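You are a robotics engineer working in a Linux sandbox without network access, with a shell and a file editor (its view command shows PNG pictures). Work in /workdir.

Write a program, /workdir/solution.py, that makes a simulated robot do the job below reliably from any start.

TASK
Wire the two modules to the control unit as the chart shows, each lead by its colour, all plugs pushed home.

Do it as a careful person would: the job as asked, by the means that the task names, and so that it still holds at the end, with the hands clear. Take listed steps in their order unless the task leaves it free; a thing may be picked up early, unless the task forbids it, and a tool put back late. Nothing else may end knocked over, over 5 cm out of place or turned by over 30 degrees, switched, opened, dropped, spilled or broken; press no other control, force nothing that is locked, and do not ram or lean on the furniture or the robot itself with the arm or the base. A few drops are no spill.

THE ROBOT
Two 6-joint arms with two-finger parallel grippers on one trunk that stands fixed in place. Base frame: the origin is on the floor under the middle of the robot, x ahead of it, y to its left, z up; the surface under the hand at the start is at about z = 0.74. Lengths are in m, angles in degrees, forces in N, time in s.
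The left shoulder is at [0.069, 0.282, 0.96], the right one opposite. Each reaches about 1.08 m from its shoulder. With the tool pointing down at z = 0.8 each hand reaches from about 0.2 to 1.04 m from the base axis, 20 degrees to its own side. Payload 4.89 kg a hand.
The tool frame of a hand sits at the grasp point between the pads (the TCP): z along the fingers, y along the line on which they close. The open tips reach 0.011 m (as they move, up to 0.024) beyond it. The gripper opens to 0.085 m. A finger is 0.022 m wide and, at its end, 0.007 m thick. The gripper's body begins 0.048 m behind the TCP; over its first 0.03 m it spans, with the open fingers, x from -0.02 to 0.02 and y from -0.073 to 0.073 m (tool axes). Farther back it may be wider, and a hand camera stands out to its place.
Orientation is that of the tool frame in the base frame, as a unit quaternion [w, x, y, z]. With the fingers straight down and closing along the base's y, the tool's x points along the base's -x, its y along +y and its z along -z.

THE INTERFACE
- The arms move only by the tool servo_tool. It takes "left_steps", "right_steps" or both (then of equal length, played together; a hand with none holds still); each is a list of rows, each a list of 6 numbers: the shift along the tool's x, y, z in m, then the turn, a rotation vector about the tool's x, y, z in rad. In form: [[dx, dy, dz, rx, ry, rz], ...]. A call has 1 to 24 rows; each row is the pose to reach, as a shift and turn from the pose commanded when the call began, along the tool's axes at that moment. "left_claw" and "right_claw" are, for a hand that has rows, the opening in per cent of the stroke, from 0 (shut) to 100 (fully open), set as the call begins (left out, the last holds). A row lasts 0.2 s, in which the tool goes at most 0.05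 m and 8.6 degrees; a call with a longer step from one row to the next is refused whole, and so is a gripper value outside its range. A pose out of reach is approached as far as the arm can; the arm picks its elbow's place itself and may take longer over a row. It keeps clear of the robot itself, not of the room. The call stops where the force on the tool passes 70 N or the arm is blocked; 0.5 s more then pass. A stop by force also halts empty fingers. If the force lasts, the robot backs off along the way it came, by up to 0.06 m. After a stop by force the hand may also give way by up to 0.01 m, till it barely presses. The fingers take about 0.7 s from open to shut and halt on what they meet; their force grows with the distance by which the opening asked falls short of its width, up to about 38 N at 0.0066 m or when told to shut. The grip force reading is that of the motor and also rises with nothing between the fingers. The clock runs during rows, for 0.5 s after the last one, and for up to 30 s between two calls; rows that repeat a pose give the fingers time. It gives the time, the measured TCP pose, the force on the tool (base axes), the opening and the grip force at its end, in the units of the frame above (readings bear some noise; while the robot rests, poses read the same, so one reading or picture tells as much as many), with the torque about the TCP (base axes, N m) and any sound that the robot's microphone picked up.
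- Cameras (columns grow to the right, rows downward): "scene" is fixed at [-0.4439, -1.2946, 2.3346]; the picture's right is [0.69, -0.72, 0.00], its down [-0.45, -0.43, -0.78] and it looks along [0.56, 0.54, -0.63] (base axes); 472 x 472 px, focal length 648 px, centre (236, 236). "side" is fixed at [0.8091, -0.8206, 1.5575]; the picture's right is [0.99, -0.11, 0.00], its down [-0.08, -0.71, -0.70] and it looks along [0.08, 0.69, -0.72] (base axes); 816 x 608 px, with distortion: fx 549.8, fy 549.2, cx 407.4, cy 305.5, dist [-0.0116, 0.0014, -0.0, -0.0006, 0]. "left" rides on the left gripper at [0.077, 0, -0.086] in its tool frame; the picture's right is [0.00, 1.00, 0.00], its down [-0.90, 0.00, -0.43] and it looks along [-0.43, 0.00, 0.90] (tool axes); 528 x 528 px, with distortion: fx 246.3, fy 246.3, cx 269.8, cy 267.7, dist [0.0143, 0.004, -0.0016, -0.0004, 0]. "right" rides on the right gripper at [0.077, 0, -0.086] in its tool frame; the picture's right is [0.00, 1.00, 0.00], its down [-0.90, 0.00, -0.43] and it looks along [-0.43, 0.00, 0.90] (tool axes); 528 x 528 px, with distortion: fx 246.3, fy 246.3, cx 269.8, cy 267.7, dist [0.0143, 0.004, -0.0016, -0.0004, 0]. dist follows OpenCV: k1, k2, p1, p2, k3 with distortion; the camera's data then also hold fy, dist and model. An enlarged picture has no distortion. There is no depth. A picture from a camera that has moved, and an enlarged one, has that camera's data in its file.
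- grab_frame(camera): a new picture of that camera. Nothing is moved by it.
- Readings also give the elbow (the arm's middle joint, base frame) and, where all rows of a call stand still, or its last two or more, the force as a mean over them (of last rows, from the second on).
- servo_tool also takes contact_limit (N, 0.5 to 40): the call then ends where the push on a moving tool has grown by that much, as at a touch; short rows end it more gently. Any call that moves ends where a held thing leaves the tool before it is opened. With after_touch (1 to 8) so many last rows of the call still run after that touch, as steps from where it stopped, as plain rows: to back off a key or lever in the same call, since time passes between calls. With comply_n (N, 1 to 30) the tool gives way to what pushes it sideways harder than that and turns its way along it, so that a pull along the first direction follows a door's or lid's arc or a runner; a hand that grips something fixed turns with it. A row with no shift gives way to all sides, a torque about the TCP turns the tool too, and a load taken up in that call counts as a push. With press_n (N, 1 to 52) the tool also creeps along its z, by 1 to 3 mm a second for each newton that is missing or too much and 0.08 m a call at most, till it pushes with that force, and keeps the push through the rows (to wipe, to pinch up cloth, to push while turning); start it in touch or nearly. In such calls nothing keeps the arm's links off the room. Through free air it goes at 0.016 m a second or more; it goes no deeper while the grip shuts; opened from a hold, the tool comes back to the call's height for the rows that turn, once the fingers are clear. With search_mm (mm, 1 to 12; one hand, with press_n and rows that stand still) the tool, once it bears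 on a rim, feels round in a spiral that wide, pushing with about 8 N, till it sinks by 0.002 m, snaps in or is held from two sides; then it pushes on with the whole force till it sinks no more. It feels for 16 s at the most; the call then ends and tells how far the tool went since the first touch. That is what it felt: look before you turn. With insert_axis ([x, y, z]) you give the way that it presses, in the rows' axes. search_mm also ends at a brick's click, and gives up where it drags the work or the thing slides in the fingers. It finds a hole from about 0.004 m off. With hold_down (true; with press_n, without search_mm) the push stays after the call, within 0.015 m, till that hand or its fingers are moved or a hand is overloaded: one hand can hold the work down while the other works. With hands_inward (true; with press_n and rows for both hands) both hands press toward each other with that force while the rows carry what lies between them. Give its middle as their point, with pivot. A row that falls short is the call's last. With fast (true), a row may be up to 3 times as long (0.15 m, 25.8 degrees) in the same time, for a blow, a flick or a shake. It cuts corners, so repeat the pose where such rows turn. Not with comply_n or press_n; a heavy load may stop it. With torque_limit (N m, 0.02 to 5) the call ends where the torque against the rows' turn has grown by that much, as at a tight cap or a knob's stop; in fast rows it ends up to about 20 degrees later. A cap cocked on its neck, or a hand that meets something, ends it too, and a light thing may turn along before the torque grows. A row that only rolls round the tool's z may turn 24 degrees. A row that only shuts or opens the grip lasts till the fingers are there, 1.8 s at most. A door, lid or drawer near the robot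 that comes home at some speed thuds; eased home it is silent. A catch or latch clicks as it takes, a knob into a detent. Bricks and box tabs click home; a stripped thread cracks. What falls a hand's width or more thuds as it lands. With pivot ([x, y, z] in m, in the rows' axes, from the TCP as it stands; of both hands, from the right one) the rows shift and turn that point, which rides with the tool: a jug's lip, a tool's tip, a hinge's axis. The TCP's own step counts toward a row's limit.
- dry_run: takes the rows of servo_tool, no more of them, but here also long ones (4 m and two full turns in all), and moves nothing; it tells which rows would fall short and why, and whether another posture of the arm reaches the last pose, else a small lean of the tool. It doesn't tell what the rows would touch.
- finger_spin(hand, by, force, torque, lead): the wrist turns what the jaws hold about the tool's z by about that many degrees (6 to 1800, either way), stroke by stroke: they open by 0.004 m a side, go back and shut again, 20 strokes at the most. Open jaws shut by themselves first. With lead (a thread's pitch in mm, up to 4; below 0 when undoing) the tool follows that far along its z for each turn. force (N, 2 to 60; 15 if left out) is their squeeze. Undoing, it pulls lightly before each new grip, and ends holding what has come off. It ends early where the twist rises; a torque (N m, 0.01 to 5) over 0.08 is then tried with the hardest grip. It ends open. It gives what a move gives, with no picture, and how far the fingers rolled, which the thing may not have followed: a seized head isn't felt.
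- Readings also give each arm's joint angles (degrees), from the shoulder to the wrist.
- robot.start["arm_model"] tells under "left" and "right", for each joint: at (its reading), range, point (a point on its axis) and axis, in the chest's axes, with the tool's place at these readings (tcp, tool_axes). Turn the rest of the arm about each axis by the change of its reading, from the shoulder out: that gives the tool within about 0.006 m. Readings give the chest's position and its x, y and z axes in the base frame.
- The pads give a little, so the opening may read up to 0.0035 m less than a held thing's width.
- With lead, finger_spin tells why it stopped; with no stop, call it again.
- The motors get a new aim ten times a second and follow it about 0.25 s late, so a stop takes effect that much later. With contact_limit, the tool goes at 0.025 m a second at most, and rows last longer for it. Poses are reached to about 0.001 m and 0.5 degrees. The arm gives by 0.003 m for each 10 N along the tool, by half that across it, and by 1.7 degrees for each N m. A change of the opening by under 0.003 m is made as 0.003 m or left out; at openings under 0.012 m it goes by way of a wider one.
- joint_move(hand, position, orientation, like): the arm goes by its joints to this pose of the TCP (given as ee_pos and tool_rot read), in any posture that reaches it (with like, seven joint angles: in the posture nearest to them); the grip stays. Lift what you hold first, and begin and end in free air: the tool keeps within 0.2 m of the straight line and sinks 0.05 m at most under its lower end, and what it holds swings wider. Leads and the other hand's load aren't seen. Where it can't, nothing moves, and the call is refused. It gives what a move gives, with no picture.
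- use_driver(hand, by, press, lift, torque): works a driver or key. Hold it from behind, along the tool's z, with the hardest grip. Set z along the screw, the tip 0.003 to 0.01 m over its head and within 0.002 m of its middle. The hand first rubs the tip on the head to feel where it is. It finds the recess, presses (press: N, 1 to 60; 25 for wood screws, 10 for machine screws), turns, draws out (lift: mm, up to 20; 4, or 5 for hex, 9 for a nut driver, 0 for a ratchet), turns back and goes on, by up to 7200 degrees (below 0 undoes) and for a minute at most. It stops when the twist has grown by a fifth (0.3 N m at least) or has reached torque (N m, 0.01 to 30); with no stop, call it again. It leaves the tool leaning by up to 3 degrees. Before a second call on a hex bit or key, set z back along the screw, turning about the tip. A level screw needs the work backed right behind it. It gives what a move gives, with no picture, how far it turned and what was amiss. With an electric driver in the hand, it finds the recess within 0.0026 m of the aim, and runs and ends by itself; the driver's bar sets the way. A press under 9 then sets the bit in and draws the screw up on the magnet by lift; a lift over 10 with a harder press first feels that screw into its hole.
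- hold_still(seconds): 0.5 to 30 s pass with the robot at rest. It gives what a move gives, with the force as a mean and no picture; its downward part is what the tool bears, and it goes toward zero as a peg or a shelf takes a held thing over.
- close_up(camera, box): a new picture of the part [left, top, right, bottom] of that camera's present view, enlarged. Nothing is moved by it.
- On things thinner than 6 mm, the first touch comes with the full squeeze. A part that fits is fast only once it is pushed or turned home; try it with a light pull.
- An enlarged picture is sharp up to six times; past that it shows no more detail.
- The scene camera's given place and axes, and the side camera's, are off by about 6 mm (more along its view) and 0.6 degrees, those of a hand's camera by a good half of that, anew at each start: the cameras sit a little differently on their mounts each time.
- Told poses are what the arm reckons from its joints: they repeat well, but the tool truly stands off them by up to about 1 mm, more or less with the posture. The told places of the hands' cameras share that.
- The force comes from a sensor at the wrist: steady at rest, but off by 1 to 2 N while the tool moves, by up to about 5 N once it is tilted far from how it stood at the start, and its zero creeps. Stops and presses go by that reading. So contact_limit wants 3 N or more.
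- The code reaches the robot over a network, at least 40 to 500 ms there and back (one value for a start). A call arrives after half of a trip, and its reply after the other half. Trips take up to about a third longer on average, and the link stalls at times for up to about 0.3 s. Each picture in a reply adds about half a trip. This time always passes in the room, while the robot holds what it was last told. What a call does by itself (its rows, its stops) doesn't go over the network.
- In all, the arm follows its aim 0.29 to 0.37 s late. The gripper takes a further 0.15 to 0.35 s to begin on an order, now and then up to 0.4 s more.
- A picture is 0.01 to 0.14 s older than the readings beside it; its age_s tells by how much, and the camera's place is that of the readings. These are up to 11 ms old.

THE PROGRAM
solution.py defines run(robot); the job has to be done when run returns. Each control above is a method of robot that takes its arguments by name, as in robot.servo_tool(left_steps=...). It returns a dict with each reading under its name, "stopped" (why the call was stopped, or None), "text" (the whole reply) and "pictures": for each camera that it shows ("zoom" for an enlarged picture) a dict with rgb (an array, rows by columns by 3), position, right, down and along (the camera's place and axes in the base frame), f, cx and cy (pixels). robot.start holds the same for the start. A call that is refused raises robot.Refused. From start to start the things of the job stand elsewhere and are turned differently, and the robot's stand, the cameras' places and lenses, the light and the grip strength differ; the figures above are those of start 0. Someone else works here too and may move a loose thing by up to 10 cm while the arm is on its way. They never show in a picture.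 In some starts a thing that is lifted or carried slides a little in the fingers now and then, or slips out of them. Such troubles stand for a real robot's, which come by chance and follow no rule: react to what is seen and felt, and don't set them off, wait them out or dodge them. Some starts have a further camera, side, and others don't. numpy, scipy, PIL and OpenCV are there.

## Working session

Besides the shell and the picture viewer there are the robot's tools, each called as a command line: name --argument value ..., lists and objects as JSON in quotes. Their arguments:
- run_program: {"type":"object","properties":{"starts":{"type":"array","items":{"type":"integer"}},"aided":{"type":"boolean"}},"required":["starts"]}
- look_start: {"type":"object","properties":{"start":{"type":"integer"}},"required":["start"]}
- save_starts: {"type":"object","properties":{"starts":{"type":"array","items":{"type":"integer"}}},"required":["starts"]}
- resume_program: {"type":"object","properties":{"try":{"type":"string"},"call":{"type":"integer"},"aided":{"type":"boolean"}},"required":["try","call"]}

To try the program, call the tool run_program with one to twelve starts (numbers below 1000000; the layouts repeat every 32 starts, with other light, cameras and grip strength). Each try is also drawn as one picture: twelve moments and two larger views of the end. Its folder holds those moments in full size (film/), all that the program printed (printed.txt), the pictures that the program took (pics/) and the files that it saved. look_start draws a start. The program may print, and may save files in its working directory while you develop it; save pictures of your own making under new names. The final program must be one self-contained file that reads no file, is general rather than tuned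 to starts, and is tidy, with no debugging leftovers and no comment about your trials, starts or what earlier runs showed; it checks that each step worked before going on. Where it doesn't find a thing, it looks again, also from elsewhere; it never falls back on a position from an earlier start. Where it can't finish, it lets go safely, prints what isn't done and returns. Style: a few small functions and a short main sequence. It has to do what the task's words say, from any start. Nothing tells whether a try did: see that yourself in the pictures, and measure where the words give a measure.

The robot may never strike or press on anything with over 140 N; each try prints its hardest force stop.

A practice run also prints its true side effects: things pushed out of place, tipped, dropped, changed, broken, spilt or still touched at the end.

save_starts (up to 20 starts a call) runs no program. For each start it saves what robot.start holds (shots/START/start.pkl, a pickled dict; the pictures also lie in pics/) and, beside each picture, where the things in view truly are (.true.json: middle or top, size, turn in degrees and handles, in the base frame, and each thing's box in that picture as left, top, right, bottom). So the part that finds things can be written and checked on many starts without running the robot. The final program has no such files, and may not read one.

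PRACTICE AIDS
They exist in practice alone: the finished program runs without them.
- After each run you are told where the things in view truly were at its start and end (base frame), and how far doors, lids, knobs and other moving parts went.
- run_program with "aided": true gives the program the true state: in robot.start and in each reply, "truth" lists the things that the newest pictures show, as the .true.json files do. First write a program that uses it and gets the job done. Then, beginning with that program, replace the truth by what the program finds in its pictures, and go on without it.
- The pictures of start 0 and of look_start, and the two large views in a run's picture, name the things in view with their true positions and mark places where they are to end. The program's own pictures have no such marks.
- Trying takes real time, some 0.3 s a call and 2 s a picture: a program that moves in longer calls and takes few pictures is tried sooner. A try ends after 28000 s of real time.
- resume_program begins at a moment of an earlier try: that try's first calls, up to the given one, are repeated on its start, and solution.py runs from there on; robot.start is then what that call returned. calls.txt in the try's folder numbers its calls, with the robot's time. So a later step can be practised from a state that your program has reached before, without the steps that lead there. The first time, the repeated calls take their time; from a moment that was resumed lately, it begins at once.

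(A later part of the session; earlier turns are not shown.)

run_program --starts '[76,104,19,96,97,98,99,100,101,102,103,105]' --aided true

```text
start 76: the program ran to its end; ended at 1494 s after 646 calls; force stops 0; side effects: none; picture: runs/018_start76/film.png
truly, at the start (base frame, m): red lead middle [1.007, 0.431, 0.744]; red plug middle [0.934, 0.502, 0.748], turned 66.0 degrees; red plug middle [0.906, 0.438, 0.748], turned 66.0 degrees; blue lead middle [0.723, -0.043, 0.744]; blue plug middle [0.814, 0.225, 0.748], turned -27.0 degrees; blue plug middle [0.675, -0.323, 0.748], turned 171.0 degrees; black lead middle [0.865, -0.329, 0.744]; black plug middle [0.765, -0.347, 0.748], turned 121.0 degrees; black plug middle [0.801, -0.408, 0.748], turned 121.0 degrees; blue lead middle [0.681, 0.068, 0.743]; blue plug middle [0.676, 0.355, 0.748], turned 3.0 degrees; blue plug middle [0.669, -0.218, 0.748], turned 175.0 degrees; orange lead middle [0.771, 0.06, 0.743]; orange plug middle [0.753, 0.34, 0.748], turned -6.0 degrees; orange plug middle [0.801, -0.221, 0.748], turned -178.0 degrees
truly, at the end (base frame, m): red lead middle [0.762, 0.163, 0.767]; red plug middle [0.855, 0.1, 0.783], turned -91.0 degrees; red plug middle [0.851, 0.23, 0.782], turned -85.0 degrees; blue lead middle [0.722, 0.08, 0.759]; blue plug middle [0.85, 0.275, 0.783], turned -85.0 degrees; blue plug middle [0.824, -0.105, 0.783], turned -89.0 degrees; black lead middle [0.772, -0.114, 0.776]; black plug middle [0.827, -0.239, 0.783], turned -91.0 degrees; black plug middle [0.855, -0.001, 0.783], turned -87.0 degrees; blue lead middle [0.716, 0.179, 0.758]; blue plug middle [0.847, 0.32, 0.783], turned -86.0 degrees; blue plug middle [0.857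, 0.049, 0.783], turned -88.0 degrees; orange lead middle [0.791, -0.02, 0.763]; orange plug middle [0.853, 0.185, 0.782], turned -85.0 degrees; orange plug middle [0.826, -0.195, 0.784], turned 92.0 degrees
the blue plug for A OUT slipped out
the orange plug for B + isn't seen
the orange plug for B + isn't where it was
the orange plug for B + isn't where it was
the left hand was caught on its way
the fingers didn't close squarely on the orange plug for B + #646 real time 01:25:33 2824 {servo_tool: 2597, grab_frame: 80, close_up: 83}

start 104: the program ran to its end; ended at 750 s after 381 calls; force stops 0; side effects: none; picture: runs/018_start104/film.png
truly, at the start (base frame, m): red lead middle [0.914, 0.331, 0.744]; red plug middle [0.812, 0.334, 0.748], turned 109.0 degrees; red plug middle [0.835, 0.267, 0.748], turned 109.0 degrees; blue lead middle [0.774, -0.074, 0.743]; blue plug middle [0.764, 0.213, 0.748], turned 2.0 degrees; blue plug middle [0.782, -0.36, 0.748], turned -178.0 degrees; black lead middle [0.897, -0.512, 0.744]; black plug middle [0.802, -0.473, 0.748], turned 88.0 degrees; black plug middle [0.8, -0.543, 0.748], turned 88.0 degrees; blue lead middle [0.662, -0.165, 0.743]; blue plug middle [0.691, 0.12, 0.748], turned -6.0 degrees; blue plug middle [0.633, -0.45, 0.748], turned 174.0 degrees; orange lead middle [0.717, -0.096, 0.743]; orange plug middle [0.727, 0.188, 0.748], turned -2.0 degrees; orange plug middle [0.709, -0.381, 0.748], turned 178.0 degrees; first string module middle [0.952, 0.113, 0.786], turned -87.0 degrees
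truly, at the end (base frame, m): red lead middle [0.755, 0.014, 0.766]; red plug middle [0.852, -0.047, 0.783], turned -90.0 degrees; red plug middle [0.839, 0.085, 0.783], turned -87.0 degrees; blue lead middle [0.711, 0.018, 0.759]; blue plug middle [0.836, 0.175, 0.783], turned -87.0 degrees; blue plug middle [0.855, -0.097, 0.783], turned -87.0 degrees; black lead middle [0.762, -0.251, 0.77]; black plug middle [0.822, -0.368, 0.783], turned -99.0 degrees; black plug middle [0.855, -0.148, 0.783], turned -87.0 degrees; blue lead middle [0.721, -0.059, 0.762]; blue plug middle [0.838, 0.13, 0.783], turned -87.0 degrees; blue plug middle [0.839, -0.235, 0.783], turned -96.0 degrees; orange lead middle [0.716, -0.13, 0.762]; orange plug middle [0.841, 0.041, 0.783], turned -87.0 degrees; orange plug middle [0.827, -0.325, 0.783], turned -96.0 degrees
 #381 real time 01:24:58 1433 {servo_tool: 1287, grab_frame: 30, close_up: 76}

start 19: the program ran to its end; ended at 739 s after 389 calls; force stops 0; side effects: none; picture: runs/018_start19/film.png
truly, at the start (base frame, m): red lead middle [0.912, 0.456, 0.744]; red plug middle [0.813, 0.476, 0.748], turned 98.0 degrees; red plug middle [0.823, 0.407, 0.748], turned 98.0 degrees; blue lead middle [0.77, 0.119, 0.743]; blue plug middle [0.719, 0.4, 0.748], turned 15.0 degrees; blue plug middle [0.815, -0.164, 0.748], turned -170.0 degrees; black lead middle [0.858, -0.383, 0.744]; black plug middle [0.756, -0.391, 0.748], turned 115.0 degrees; black plug middle [0.785, -0.455, 0.748], turned 115.0 degrees; blue lead middle [0.656, 0.046, 0.743]; blue plug middle [0.646, 0.333, 0.748], turned 2.0 degrees; blue plug middle [0.666, -0.24, 0.748], turned -178.0 degrees; orange lead middle [0.756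, 0.023, 0.743]; orange plug middle [0.727, 0.306, 0.748], turned 5.0 degrees; orange plug middle [0.785, -0.26, 0.748], turned -174.0 degrees; first string module middle [0.954, 0.213, 0.786], turned -90.0 degrees
truly, at the end (base frame, m): red lead middle [0.755, 0.117, 0.767]; red plug middle [0.847, 0.045, 0.783], turned -89.0 degrees; red plug middle [0.841, 0.192, 0.783], turned -90.0 degrees; blue lead middle [0.735, 0.041, 0.757]; blue plug middle [0.844, 0.237, 0.783], turned -91.0 degrees; blue plug middle [0.849, -0.151, 0.783], turned -94.0 degrees; black lead middle [0.77, -0.168, 0.769]; black plug middle [0.84, -0.285, 0.783], turned -96.0 degrees; black plug middle [0.851, -0.056, 0.783], turned -86.0 degrees; blue lead middle [0.713, 0.136, 0.759]; blue plug middle [0.844, 0.282, 0.783], turned -91.0 degrees; blue plug middle [0.851, -0.005, 0.783], turned -88.0 degrees; orange lead middle [0.732, -0.044, 0.761]; orange plug middle [0.841, 0.148, 0.783], turned -91.0 degrees; orange plug middle [0.843, -0.241, 0.783], turned -93.0 degrees
 #389 real time 01:25:37 1429 {servo_tool: 1291, grab_frame: 28, close_up: 65}

start 96: the program ran to its end; ended at 771 s after 430 calls; force stops 0; side effects: none; picture: runs/018_start96/film.png
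truly, at the start (base frame, m): red lead middle [0.912, 0.479, 0.744]; red plug middle [0.811, 0.463, 0.748], turned 119.0 degrees; red plug middle [0.846, 0.402, 0.748], turned 119.0 degrees; blue lead middle [0.81, 0.064, 0.743]; blue plug middle [0.79, 0.349, 0.748], turned 2.0 degrees; blue plug middle [0.847, -0.22, 0.748], turned -170.0 degrees; black lead middle [0.97, -0.521, 0.744]; black plug middle [0.917, -0.434, 0.748], turned 52.0 degrees; black plug middle [0.873, -0.489, 0.748], turned 52.0 degrees; blue lead middle [0.71, 0.032, 0.743]; blue plug middle [0.751, 0.316, 0.748], turned -10.0 degrees; blue plug middle [0.671, -0.252, 0.748], turned 172.0 degrees; orange lead middle [0.794, -0.091, 0.743]; orange plug middle [0.761, 0.191, 0.748], turned 3.0 degrees; orange plug middle [0.84, -0.372, 0.748], turned -170.0 degrees
truly, at the end (base frame, m): red lead middle [0.745, 0.112, 0.767]; red plug middle [0.855, 0.05, 0.783], turned -91.0 degrees; red plug middle [0.81, 0.195, 0.783], turned -87.0 degrees; blue lead middle [0.723, 0.038, 0.759]; blue plug middle [0.811, 0.24, 0.783], turned -87.0 degrees; blue plug middle [0.856, -0.15, 0.783], turned -90.0 degrees; black lead middle [0.782, -0.167, 0.771]; black plug middle [0.854, -0.284, 0.783], turned -93.0 degrees; black plug middle [0.855, -0.051, 0.783], turned -89.0 degrees; blue lead middle [0.699, 0.131, 0.759]; blue plug middle [0.81, 0.285, 0.783], turned -88.0 degrees; blue plug middle [0.856, 0.0, 0.783], turned -90.0 degrees; orange lead middle [0.725, -0.051, 0.759]; orange plug middle [0.812, 0.15, 0.783], turned -88.0 degrees; orange plug middle [0.855, -0.24, 0.783], turned -90.0 degrees
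 #430 real time 01:25:00 1507 {servo_tool: 1360, grab_frame: 32, close_up: 63}

start 97: the program ran to its end; ended at 753 s after 371 calls; force stops 0; side effects: none; picture: runs/018_start97/film.png
truly, at the start (base frame, m): red lead middle [0.925, 0.476, 0.744]; red plug middle [0.826, 0.5, 0.748], turned 97.0 degrees; red plug middle [0.834, 0.43, 0.748], turned 97.0 degrees; blue lead middle [0.784, 0.145, 0.743]; blue plug middle [0.77, 0.431, 0.748], turned 3.0 degrees; blue plug middle [0.795, -0.142, 0.748], turned -177.0 degrees; black lead middle [0.948, -0.358, 0.744]; black plug middle [0.846, -0.368, 0.748], turned 116.0 degrees; black plug middle [0.877, -0.431, 0.748], turned 116.0 degrees; blue lead middle [0.698, 0.163, 0.744]; blue plug middle [0.712, 0.449, 0.748], turned -3.0 degrees; blue plug middle [0.697, -0.123, 0.748], turned -177.0 degrees; orange lead middle [0.697, -0.003, 0.743]; orange plug middle [0.744, 0.278, 0.748], turned -9.0 degrees; orange plug middle [0.653, -0.284, 0.748], turned 171.0 degrees; second string module middle [0.952, -0.162, 0.786], turned -90.0 degrees
truly, at the end (base frame, m): red lead middle [0.755, 0.165, 0.767]; red plug middle [0.855, 0.1, 0.783], turned -91.0 degrees; red plug middle [0.834, 0.236, 0.783], turned -91.0 degrees; blue lead middle [0.723, 0.091, 0.757]; blue plug middle [0.837, 0.281, 0.783], turned -91.0 degrees; blue plug middle [0.839, -0.094, 0.783], turned -90.0 degrees; black lead middle [0.772, -0.113, 0.771]; black plug middle [0.837, -0.229, 0.783], turned -91.0 degrees; black plug middle [0.855, -0.001, 0.783], turned -88.0 degrees; blue lead middle [0.712, 0.187, 0.759]; blue plug middle [0.839, 0.326, 0.783], turned -91.0 degrees; blue plug middle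 [0.857, 0.05, 0.783], turned -90.0 degrees; orange lead middle [0.722, 0.003, 0.76]; orange plug middle [0.833, 0.191, 0.783], turned -92.0 degrees; orange plug middle [0.837, -0.185, 0.783], turned -90.0 degrees
 #371 real time 01:25:00 1431 {servo_tool: 1282, grab_frame: 28, close_up: 78}

start 98: the program ran to its end; ended at 845 s after 439 calls; force stops 0; side effects: none; picture: runs/018_start98/film.png
truly, at the start (base frame, m): red lead middle [0.989, 0.462, 0.744]; red plug middle [0.919, 0.536, 0.748], turned 63.0 degrees; red plug middle [0.888, 0.473, 0.748], turned 63.0 degrees; blue lead middle [0.764, 0.189, 0.744]; blue plug middle [0.759, 0.476, 0.748], turned 2.0 degrees; blue plug middle [0.779, -0.097, 0.748], turned -171.0 degrees; black lead middle [1.034, -0.4, 0.744]; black plug middle [0.97, -0.32, 0.748], turned 59.0 degrees; black plug middle [0.934, -0.38, 0.748], turned 59.0 degrees; blue lead middle [0.664, 0.102, 0.743]; blue plug middle [0.679, 0.388, 0.748], turned -3.0 degrees; blue plug middle [0.65, -0.184, 0.748], turned 177.0 degrees; orange lead middle [0.772, 0.012, 0.743]; orange plug middle [0.816, 0.294, 0.748], turned -8.0 degrees; orange plug middle [0.729, -0.269, 0.748], turned 171.0 degrees; first string module middle [0.957, 0.321, 0.787], turned -86.0 degrees
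truly, at the end (base frame, m): red lead middle [0.796, 0.229, 0.769]; red plug middle [0.855, 0.15, 0.783], turned -91.0 degrees; red plug middle [0.844, 0.291, 0.783], turned -86.0 degrees; blue lead middle [0.719, 0.131, 0.757]; blue plug middle [0.842, 0.336, 0.783], turned -86.0 degrees; blue plug middle [0.807, -0.052, 0.783], turned -85.0 degrees; black lead middle [0.766, -0.065, 0.772]; black plug middle [0.817, -0.186, 0.783], turned -87.0 degrees; black plug middle [0.856, 0.049, 0.783], turned -88.0 degrees; blue lead middle [0.712, 0.233, 0.758]; blue plug middle [0.839, 0.381, 0.783], turned -86.0 degrees; blue plug middle [0.857, 0.099, 0.783], turned -90.0 degrees; orange lead middle [0.722, 0.048, 0.758]; orange plug middle [0.847, 0.246, 0.783], turned -85.0 degrees; orange plug middle [0.813, -0.142, 0.783], turned -85.0 degrees
the right arm fell short of its goal #439 real time 01:25:00 1603 {servo_tool: 1455, grab_frame: 28, close_up: 73}

start 99: the program ran to its end; ended at 811 s after 409 calls; force stops 0; side effects: none; picture: runs/018_start99/film.png
truly, at the start (base frame, m): red lead middle [1.036, 0.441, 0.744]; red plug middle [0.935, 0.439, 0.748], turned 111.0 degrees; red plug middle [0.96, 0.374, 0.748], turned 111.0 degrees; blue lead middle [0.805, 0.044, 0.743]; blue plug middle [0.82, 0.33, 0.748], turned -4.0 degrees; blue plug middle [0.78, -0.241, 0.748], turned 175.0 degrees; black lead middle [0.892, -0.452, 0.744]; black plug middle [0.805, -0.4, 0.748], turned 79.0 degrees; black plug middle [0.791, -0.469, 0.748], turned 79.0 degrees; blue lead middle [0.68, -0.077, 0.743]; blue plug middle [0.695, 0.209, 0.748], turned -3.0 degrees; blue plug middle [0.666, -0.363, 0.748], turned 177.0 degrees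; orange lead middle [0.758, -0.109, 0.743]; orange plug middle [0.823, 0.167, 0.748], turned -18.0 degrees; orange plug middle [0.715, -0.39, 0.748], turned 168.0 degrees
truly, at the end (base frame, m): red lead middle [0.751, 0.112, 0.766]; red plug middle [0.847, 0.041, 0.783], turned -89.0 degrees; red plug middle [0.833, 0.189, 0.783], turned -88.0 degrees; blue lead middle [0.713, 0.039, 0.756]; blue plug middle [0.836, 0.235, 0.783], turned -91.0 degrees; blue plug middle [0.806, -0.155, 0.783], turned -87.0 degrees; black lead middle [0.761, -0.17, 0.769]; black plug middle [0.812, -0.29, 0.783], turned 92.0 degrees; black plug middle [0.85, -0.059, 0.783], turned -87.0 degrees; blue lead middle [0.71, 0.134, 0.759]; blue plug middle [0.837, 0.28, 0.783], turned -91.0 degrees; blue plug middle [0.85, -0.009, 0.783], turned -89.0 degrees; orange lead middle [0.714, -0.05, 0.761]; orange plug middle [0.832, 0.145, 0.783], turned -91.0 degrees; orange plug middle [0.809, -0.246, 0.783], turned -87.0 degrees
 #409 real time 01:25:17 1535 {servo_tool: 1393, grab_frame: 29, close_up: 65}

start 100: the program ran to its end; ended at 829 s after 383 calls; force stops 0; side effects: none; picture: runs/018_start100/film.png
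truly, at the start (base frame, m): red lead middle [0.992, 0.337, 0.744]; red plug middle [0.905, 0.389, 0.748], turned 79.0 degrees; red plug middle [0.891, 0.321, 0.748], turned 79.0 degrees; blue lead middle [0.788, 0.056, 0.743]; blue plug middle [0.744, 0.339, 0.748], turned 9.0 degrees; blue plug middle [0.83, -0.228, 0.748], turned -171.0 degrees; black lead middle [0.948, -0.459, 0.744]; black plug middle [0.846, -0.459, 0.748], turned 110.0 degrees; black plug middle [0.87, -0.524, 0.748], turned 110.0 degrees; blue lead middle [0.666, 0.039, 0.743]; blue plug middle [0.648, 0.325, 0.748], turned 4.0 degrees; blue plug middle [0.684, -0.247, 0.748], turned -176.0 degrees; orange lead middle [0.724, -0.16, 0.743]; orange plug middle [0.742, 0.124, 0.748], turned -3.0 degrees; orange plug middle [0.709, -0.444, 0.748], turned 177.0 degrees; first string module middle [0.919, 0.162, 0.786], turned -89.0 degrees
truly, at the end (base frame, m): red lead middle [0.739, 0.058, 0.767]; red plug middle [0.849, -0.003, 0.783], turned -92.0 degrees; red plug middle [0.804, 0.138, 0.783], turned -89.0 degrees; blue lead middle [0.72, -0.02, 0.757]; blue plug middle [0.806, 0.183, 0.783], turned -89.0 degrees; blue plug middle [0.856, -0.2, 0.783], turned -90.0 degrees; black lead middle [0.777, -0.221, 0.77]; black plug middle [0.855, -0.335, 0.783], turned -91.0 degrees; black plug middle [0.846, -0.104, 0.783], turned -89.0 degrees; blue lead middle [0.692, 0.081, 0.759]; blue plug middle [0.805, 0.229, 0.783], turned -90.0 degrees; blue plug middle [0.849, -0.053, 0.783], turned -91.0 degrees; orange lead middle [0.72, -0.103, 0.76]; orange plug middle [0.805, 0.094, 0.783], turned -89.0 degrees; orange plug middle [0.855, -0.29, 0.783], turned -90.0 degrees
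 #383 real time 01:25:18 1483 {servo_tool: 1327, grab_frame: 31, close_up: 82}

start 101: the program ran to its end; ended at 797 s after 368 calls; force stops 0; side effects: none; picture: runs/018_start101/film.png
truly, at the start (base frame, m): red lead middle [0.963, 0.39, 0.744]; red plug middle [0.868, 0.425, 0.748], turned 90.0 degrees; red plug middle [0.868, 0.355, 0.748], turned 90.0 degrees; blue lead middle [0.764, 0.068, 0.743]; blue plug middle [0.748, 0.354, 0.748], turned 3.0 degrees; blue plug middle [0.778, -0.219, 0.748], turned -177.0 degrees; black lead middle [0.986, -0.423, 0.744]; black plug middle [0.887, -0.398, 0.748], turned 96.0 degrees; black plug middle [0.894, -0.468, 0.748], turned 96.0 degrees; blue lead middle [0.671, -0.051, 0.743]; blue plug middle [0.661, 0.236, 0.748], turned 2.0 degrees; blue plug middle [0.681, -0.337, 0.748], turned -178.0 degrees; orange lead middle [0.737, -0.063, 0.743]; orange plug middle [0.732, 0.222, 0.748], turned 4.0 degrees; orange plug middle [0.73, -0.347, 0.748], turned 177.0 degrees
truly, at the end (base frame, m): red lead middle [0.747, 0.111, 0.768]; red plug middle [0.855, 0.05, 0.783], turned -90.0 degrees; red plug middle [0.817, 0.189, 0.783], turned -91.0 degrees; blue lead middle [0.713, 0.055, 0.758]; blue plug middle [0.82, 0.234, 0.783], turned -91.0 degrees; blue plug middle [0.837, -0.134, 0.783], turned -92.0 degrees; black lead middle [0.766, -0.155, 0.77]; black plug middle [0.831, -0.269, 0.783], turned -93.0 degrees; black plug middle [0.855, -0.051, 0.783], turned -89.0 degrees; blue lead middle [0.703, 0.134, 0.759]; blue plug middle [0.82, 0.279, 0.783], turned -91.0 degrees; blue plug middle [0.857, 0.0, 0.783], turned -90.0 degrees; orange lead middle [0.71, -0.043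, 0.758]; orange plug middle [0.816, 0.145, 0.783], turned -91.0 degrees; orange plug middle [0.832, -0.224, 0.783], turned -92.0 degrees
 #368 real time 01:25:37 1437 {servo_tool: 1293, grab_frame: 30, close_up: 74}

start 102: the program ran to its end; ended at 820 s after 422 calls; force stops 0; side effects: none; picture: runs/018_start102/film.png
truly, at the start (base frame, m): red lead middle [0.959, 0.412, 0.744]; red plug middle [0.877, 0.472, 0.748], turned 73.0 degrees; red plug middle [0.857, 0.405, 0.748], turned 73.0 degrees; blue lead middle [0.761, 0.115, 0.743]; blue plug middle [0.717, 0.395, 0.748], turned 8.0 degrees; blue plug middle [0.817, -0.163, 0.748], turned -174.0 degrees; black lead middle [1.004, -0.466, 0.744]; black plug middle [0.943, -0.384, 0.748], turned 56.0 degrees; black plug middle [0.905, -0.442, 0.748], turned 56.0 degrees; blue lead middle [0.747, -0.011, 0.744]; blue plug middle [0.709, 0.273, 0.748], turned 8.0 degrees; blue plug middle [0.787, -0.295, 0.748], turned -172.0 degrees; orange lead middle [0.778, -0.107, 0.744]; orange plug middle [0.823, 0.173, 0.748], turned -14.0 degrees; orange plug middle [0.754, -0.391, 0.748], turned 173.0 degrees; first string module middle [0.945, 0.206, 0.786], turned -92.0 degrees
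truly, at the end (base frame, m): red lead middle [0.755, 0.114, 0.762]; red plug middle [0.856, 0.05, 0.783], turned -91.0 degrees; red plug middle [0.829, 0.189, 0.783], turned -92.0 degrees; blue lead middle [0.732, 0.035, 0.761]; blue plug middle [0.833, 0.234, 0.783], turned -92.0 degrees; blue plug middle [0.856, -0.136, 0.783], turned -94.0 degrees; black lead middle [0.773, -0.157, 0.769]; black plug middle [0.845, -0.27, 0.783], turned -96.0 degrees; black plug middle [0.855, -0.051, 0.783], turned -89.0 degrees; blue lead middle [0.715, 0.124, 0.759]; blue plug middle [0.835, 0.279, 0.783], turned -92.0 degrees; blue plug middle [0.857, 0.0, 0.783], turned -90.0 degrees; orange lead middle [0.725, -0.037, 0.757]; orange plug middle [0.827, 0.144, 0.783], turned -92.0 degrees; orange plug middle [0.848, -0.226, 0.783], turned -94.0 degrees
 #422 real time 01:25:16 1657 {servo_tool: 1503, grab_frame: 32, close_up: 71}

start 103: the program ran to its end; ended at 936 s after 407 calls; force stops 0; side effects: none; picture: runs/018_start103/film.png
truly, at the start (base frame, m): red lead middle [0.887, 0.408, 0.744]; red plug middle [0.801, 0.462, 0.748], turned 77.0 degrees; red plug middle [0.786, 0.394, 0.748], turned 77.0 degrees; blue lead middle [0.747, -0.074, 0.743]; blue plug middle [0.795, 0.208, 0.748], turned -10.0 degrees; blue plug middle [0.696, -0.357, 0.748], turned 170.0 degrees; black lead middle [0.963, -0.355, 0.744]; black plug middle [0.861, -0.36, 0.748], turned 113.0 degrees; black plug middle [0.888, -0.424, 0.748], turned 113.0 degrees; blue lead middle [0.679, 0.123, 0.744]; blue plug middle [0.656, 0.409, 0.748], turned 4.0 degrees; blue plug middle [0.72, -0.16, 0.748], turned -166.0 degrees; orange lead middle [0.699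, 0.039, 0.743]; orange plug middle [0.733, 0.321, 0.748], turned -7.0 degrees; orange plug middle [0.665, -0.242, 0.748], turned 177.0 degrees
truly, at the end (base frame, m): red lead middle [0.764, 0.124, 0.764]; red plug middle [0.85, 0.048, 0.783], turned -95.0 degrees; red plug middle [0.854, 0.194, 0.783], turned -88.0 degrees; blue lead middle [0.744, 0.044, 0.759]; blue plug middle [0.856, 0.24, 0.783], turned -89.0 degrees; blue plug middle [0.856, -0.15, 0.783], turned -91.0 degrees; black lead middle [0.801, -0.176, 0.773]; black plug middle [0.855, -0.284, 0.783], turned -92.0 degrees; black plug middle [0.843, -0.053, 0.783], turned -92.0 degrees; blue lead middle [0.718, 0.145, 0.758]; blue plug middle [0.857, 0.285, 0.783], turned -90.0 degrees; blue plug middle [0.849, -0.003, 0.783], turned -94.0 degrees; orange lead middle [0.747, -0.043, 0.758]; orange plug middle [0.855, 0.15, 0.783], turned -90.0 degrees; orange plug middle [0.855, -0.24, 0.783], turned -90.0 degrees
stopped in row 3 (right hand): the held thing left the tool; the commanded pose is now the measured one
the blue plug for unit LINK slipped out #407 real time 01:25:15 1587 {servo_tool: 1411, grab_frame: 36, close_up: 89}

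start 105: the program ran to its end; ended at 913 s after 431 calls; force stops 0; side effects: none; picture: runs/018_start105/film.png
truly, at the start (base frame, m): red lead middle [1.018, 0.529, 0.744]; red plug middle [0.917, 0.535, 0.748], turned 106.0 degrees; red plug middle [0.936, 0.468, 0.748], turned 106.0 degrees; blue lead middle [0.743, 0.049, 0.743]; blue plug middle [0.791, 0.332, 0.748], turned -10.0 degrees; blue plug middle [0.694, -0.233, 0.748], turned 170.0 degrees; black lead middle [0.875, -0.378, 0.744]; black plug middle [0.811, -0.299, 0.748], turned 59.0 degrees; black plug middle [0.775, -0.359, 0.748], turned 59.0 degrees; blue lead middle [0.751, 0.249, 0.743]; blue plug middle [0.821, 0.527, 0.748], turned -14.0 degrees; blue plug middle [0.682, -0.028, 0.748], turned 166.0 degrees; orange lead middle [0.758, -0.034, 0.743]; orange plug middle [0.808, 0.246, 0.748], turned -10.0 degrees; orange plug middle [0.71, -0.315, 0.748], turned 170.0 degrees; first string module middle [0.947, 0.319, 0.786], turned -91.0 degrees
truly, at the end (base frame, m): red lead middle [0.751, 0.216, 0.764]; red plug middle [0.842, 0.144, 0.783], turned -85.0 degrees; red plug middle [0.832, 0.297, 0.783], turned -89.0 degrees; blue lead middle [0.738, 0.135, 0.76]; blue plug middle [0.835, 0.342, 0.783], turned -90.0 degrees; blue plug middle [0.856, -0.05, 0.783], turned -90.0 degrees; black lead middle [0.781, -0.07, 0.765]; black plug middle [0.854, -0.184, 0.782], turned -92.0 degrees; black plug middle [0.853, 0.044, 0.783], turned -83.0 degrees; blue lead middle [0.711, 0.233, 0.758]; blue plug middle [0.835, 0.387, 0.783], turned -91.0 degrees; blue plug middle [0.849, 0.095, 0.783], turned -84.0 degrees; orange lead middle [0.736, 0.058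, 0.757]; orange plug middle [0.832, 0.253, 0.783], turned -90.0 degrees; orange plug middle [0.855, -0.14, 0.783], turned -90.0 degrees
the fingers didn't close squarely on the orange plug for B + #431 real time 01:25:35 1699 {servo_tool: 1521, grab_frame: 38, close_up: 93}
```

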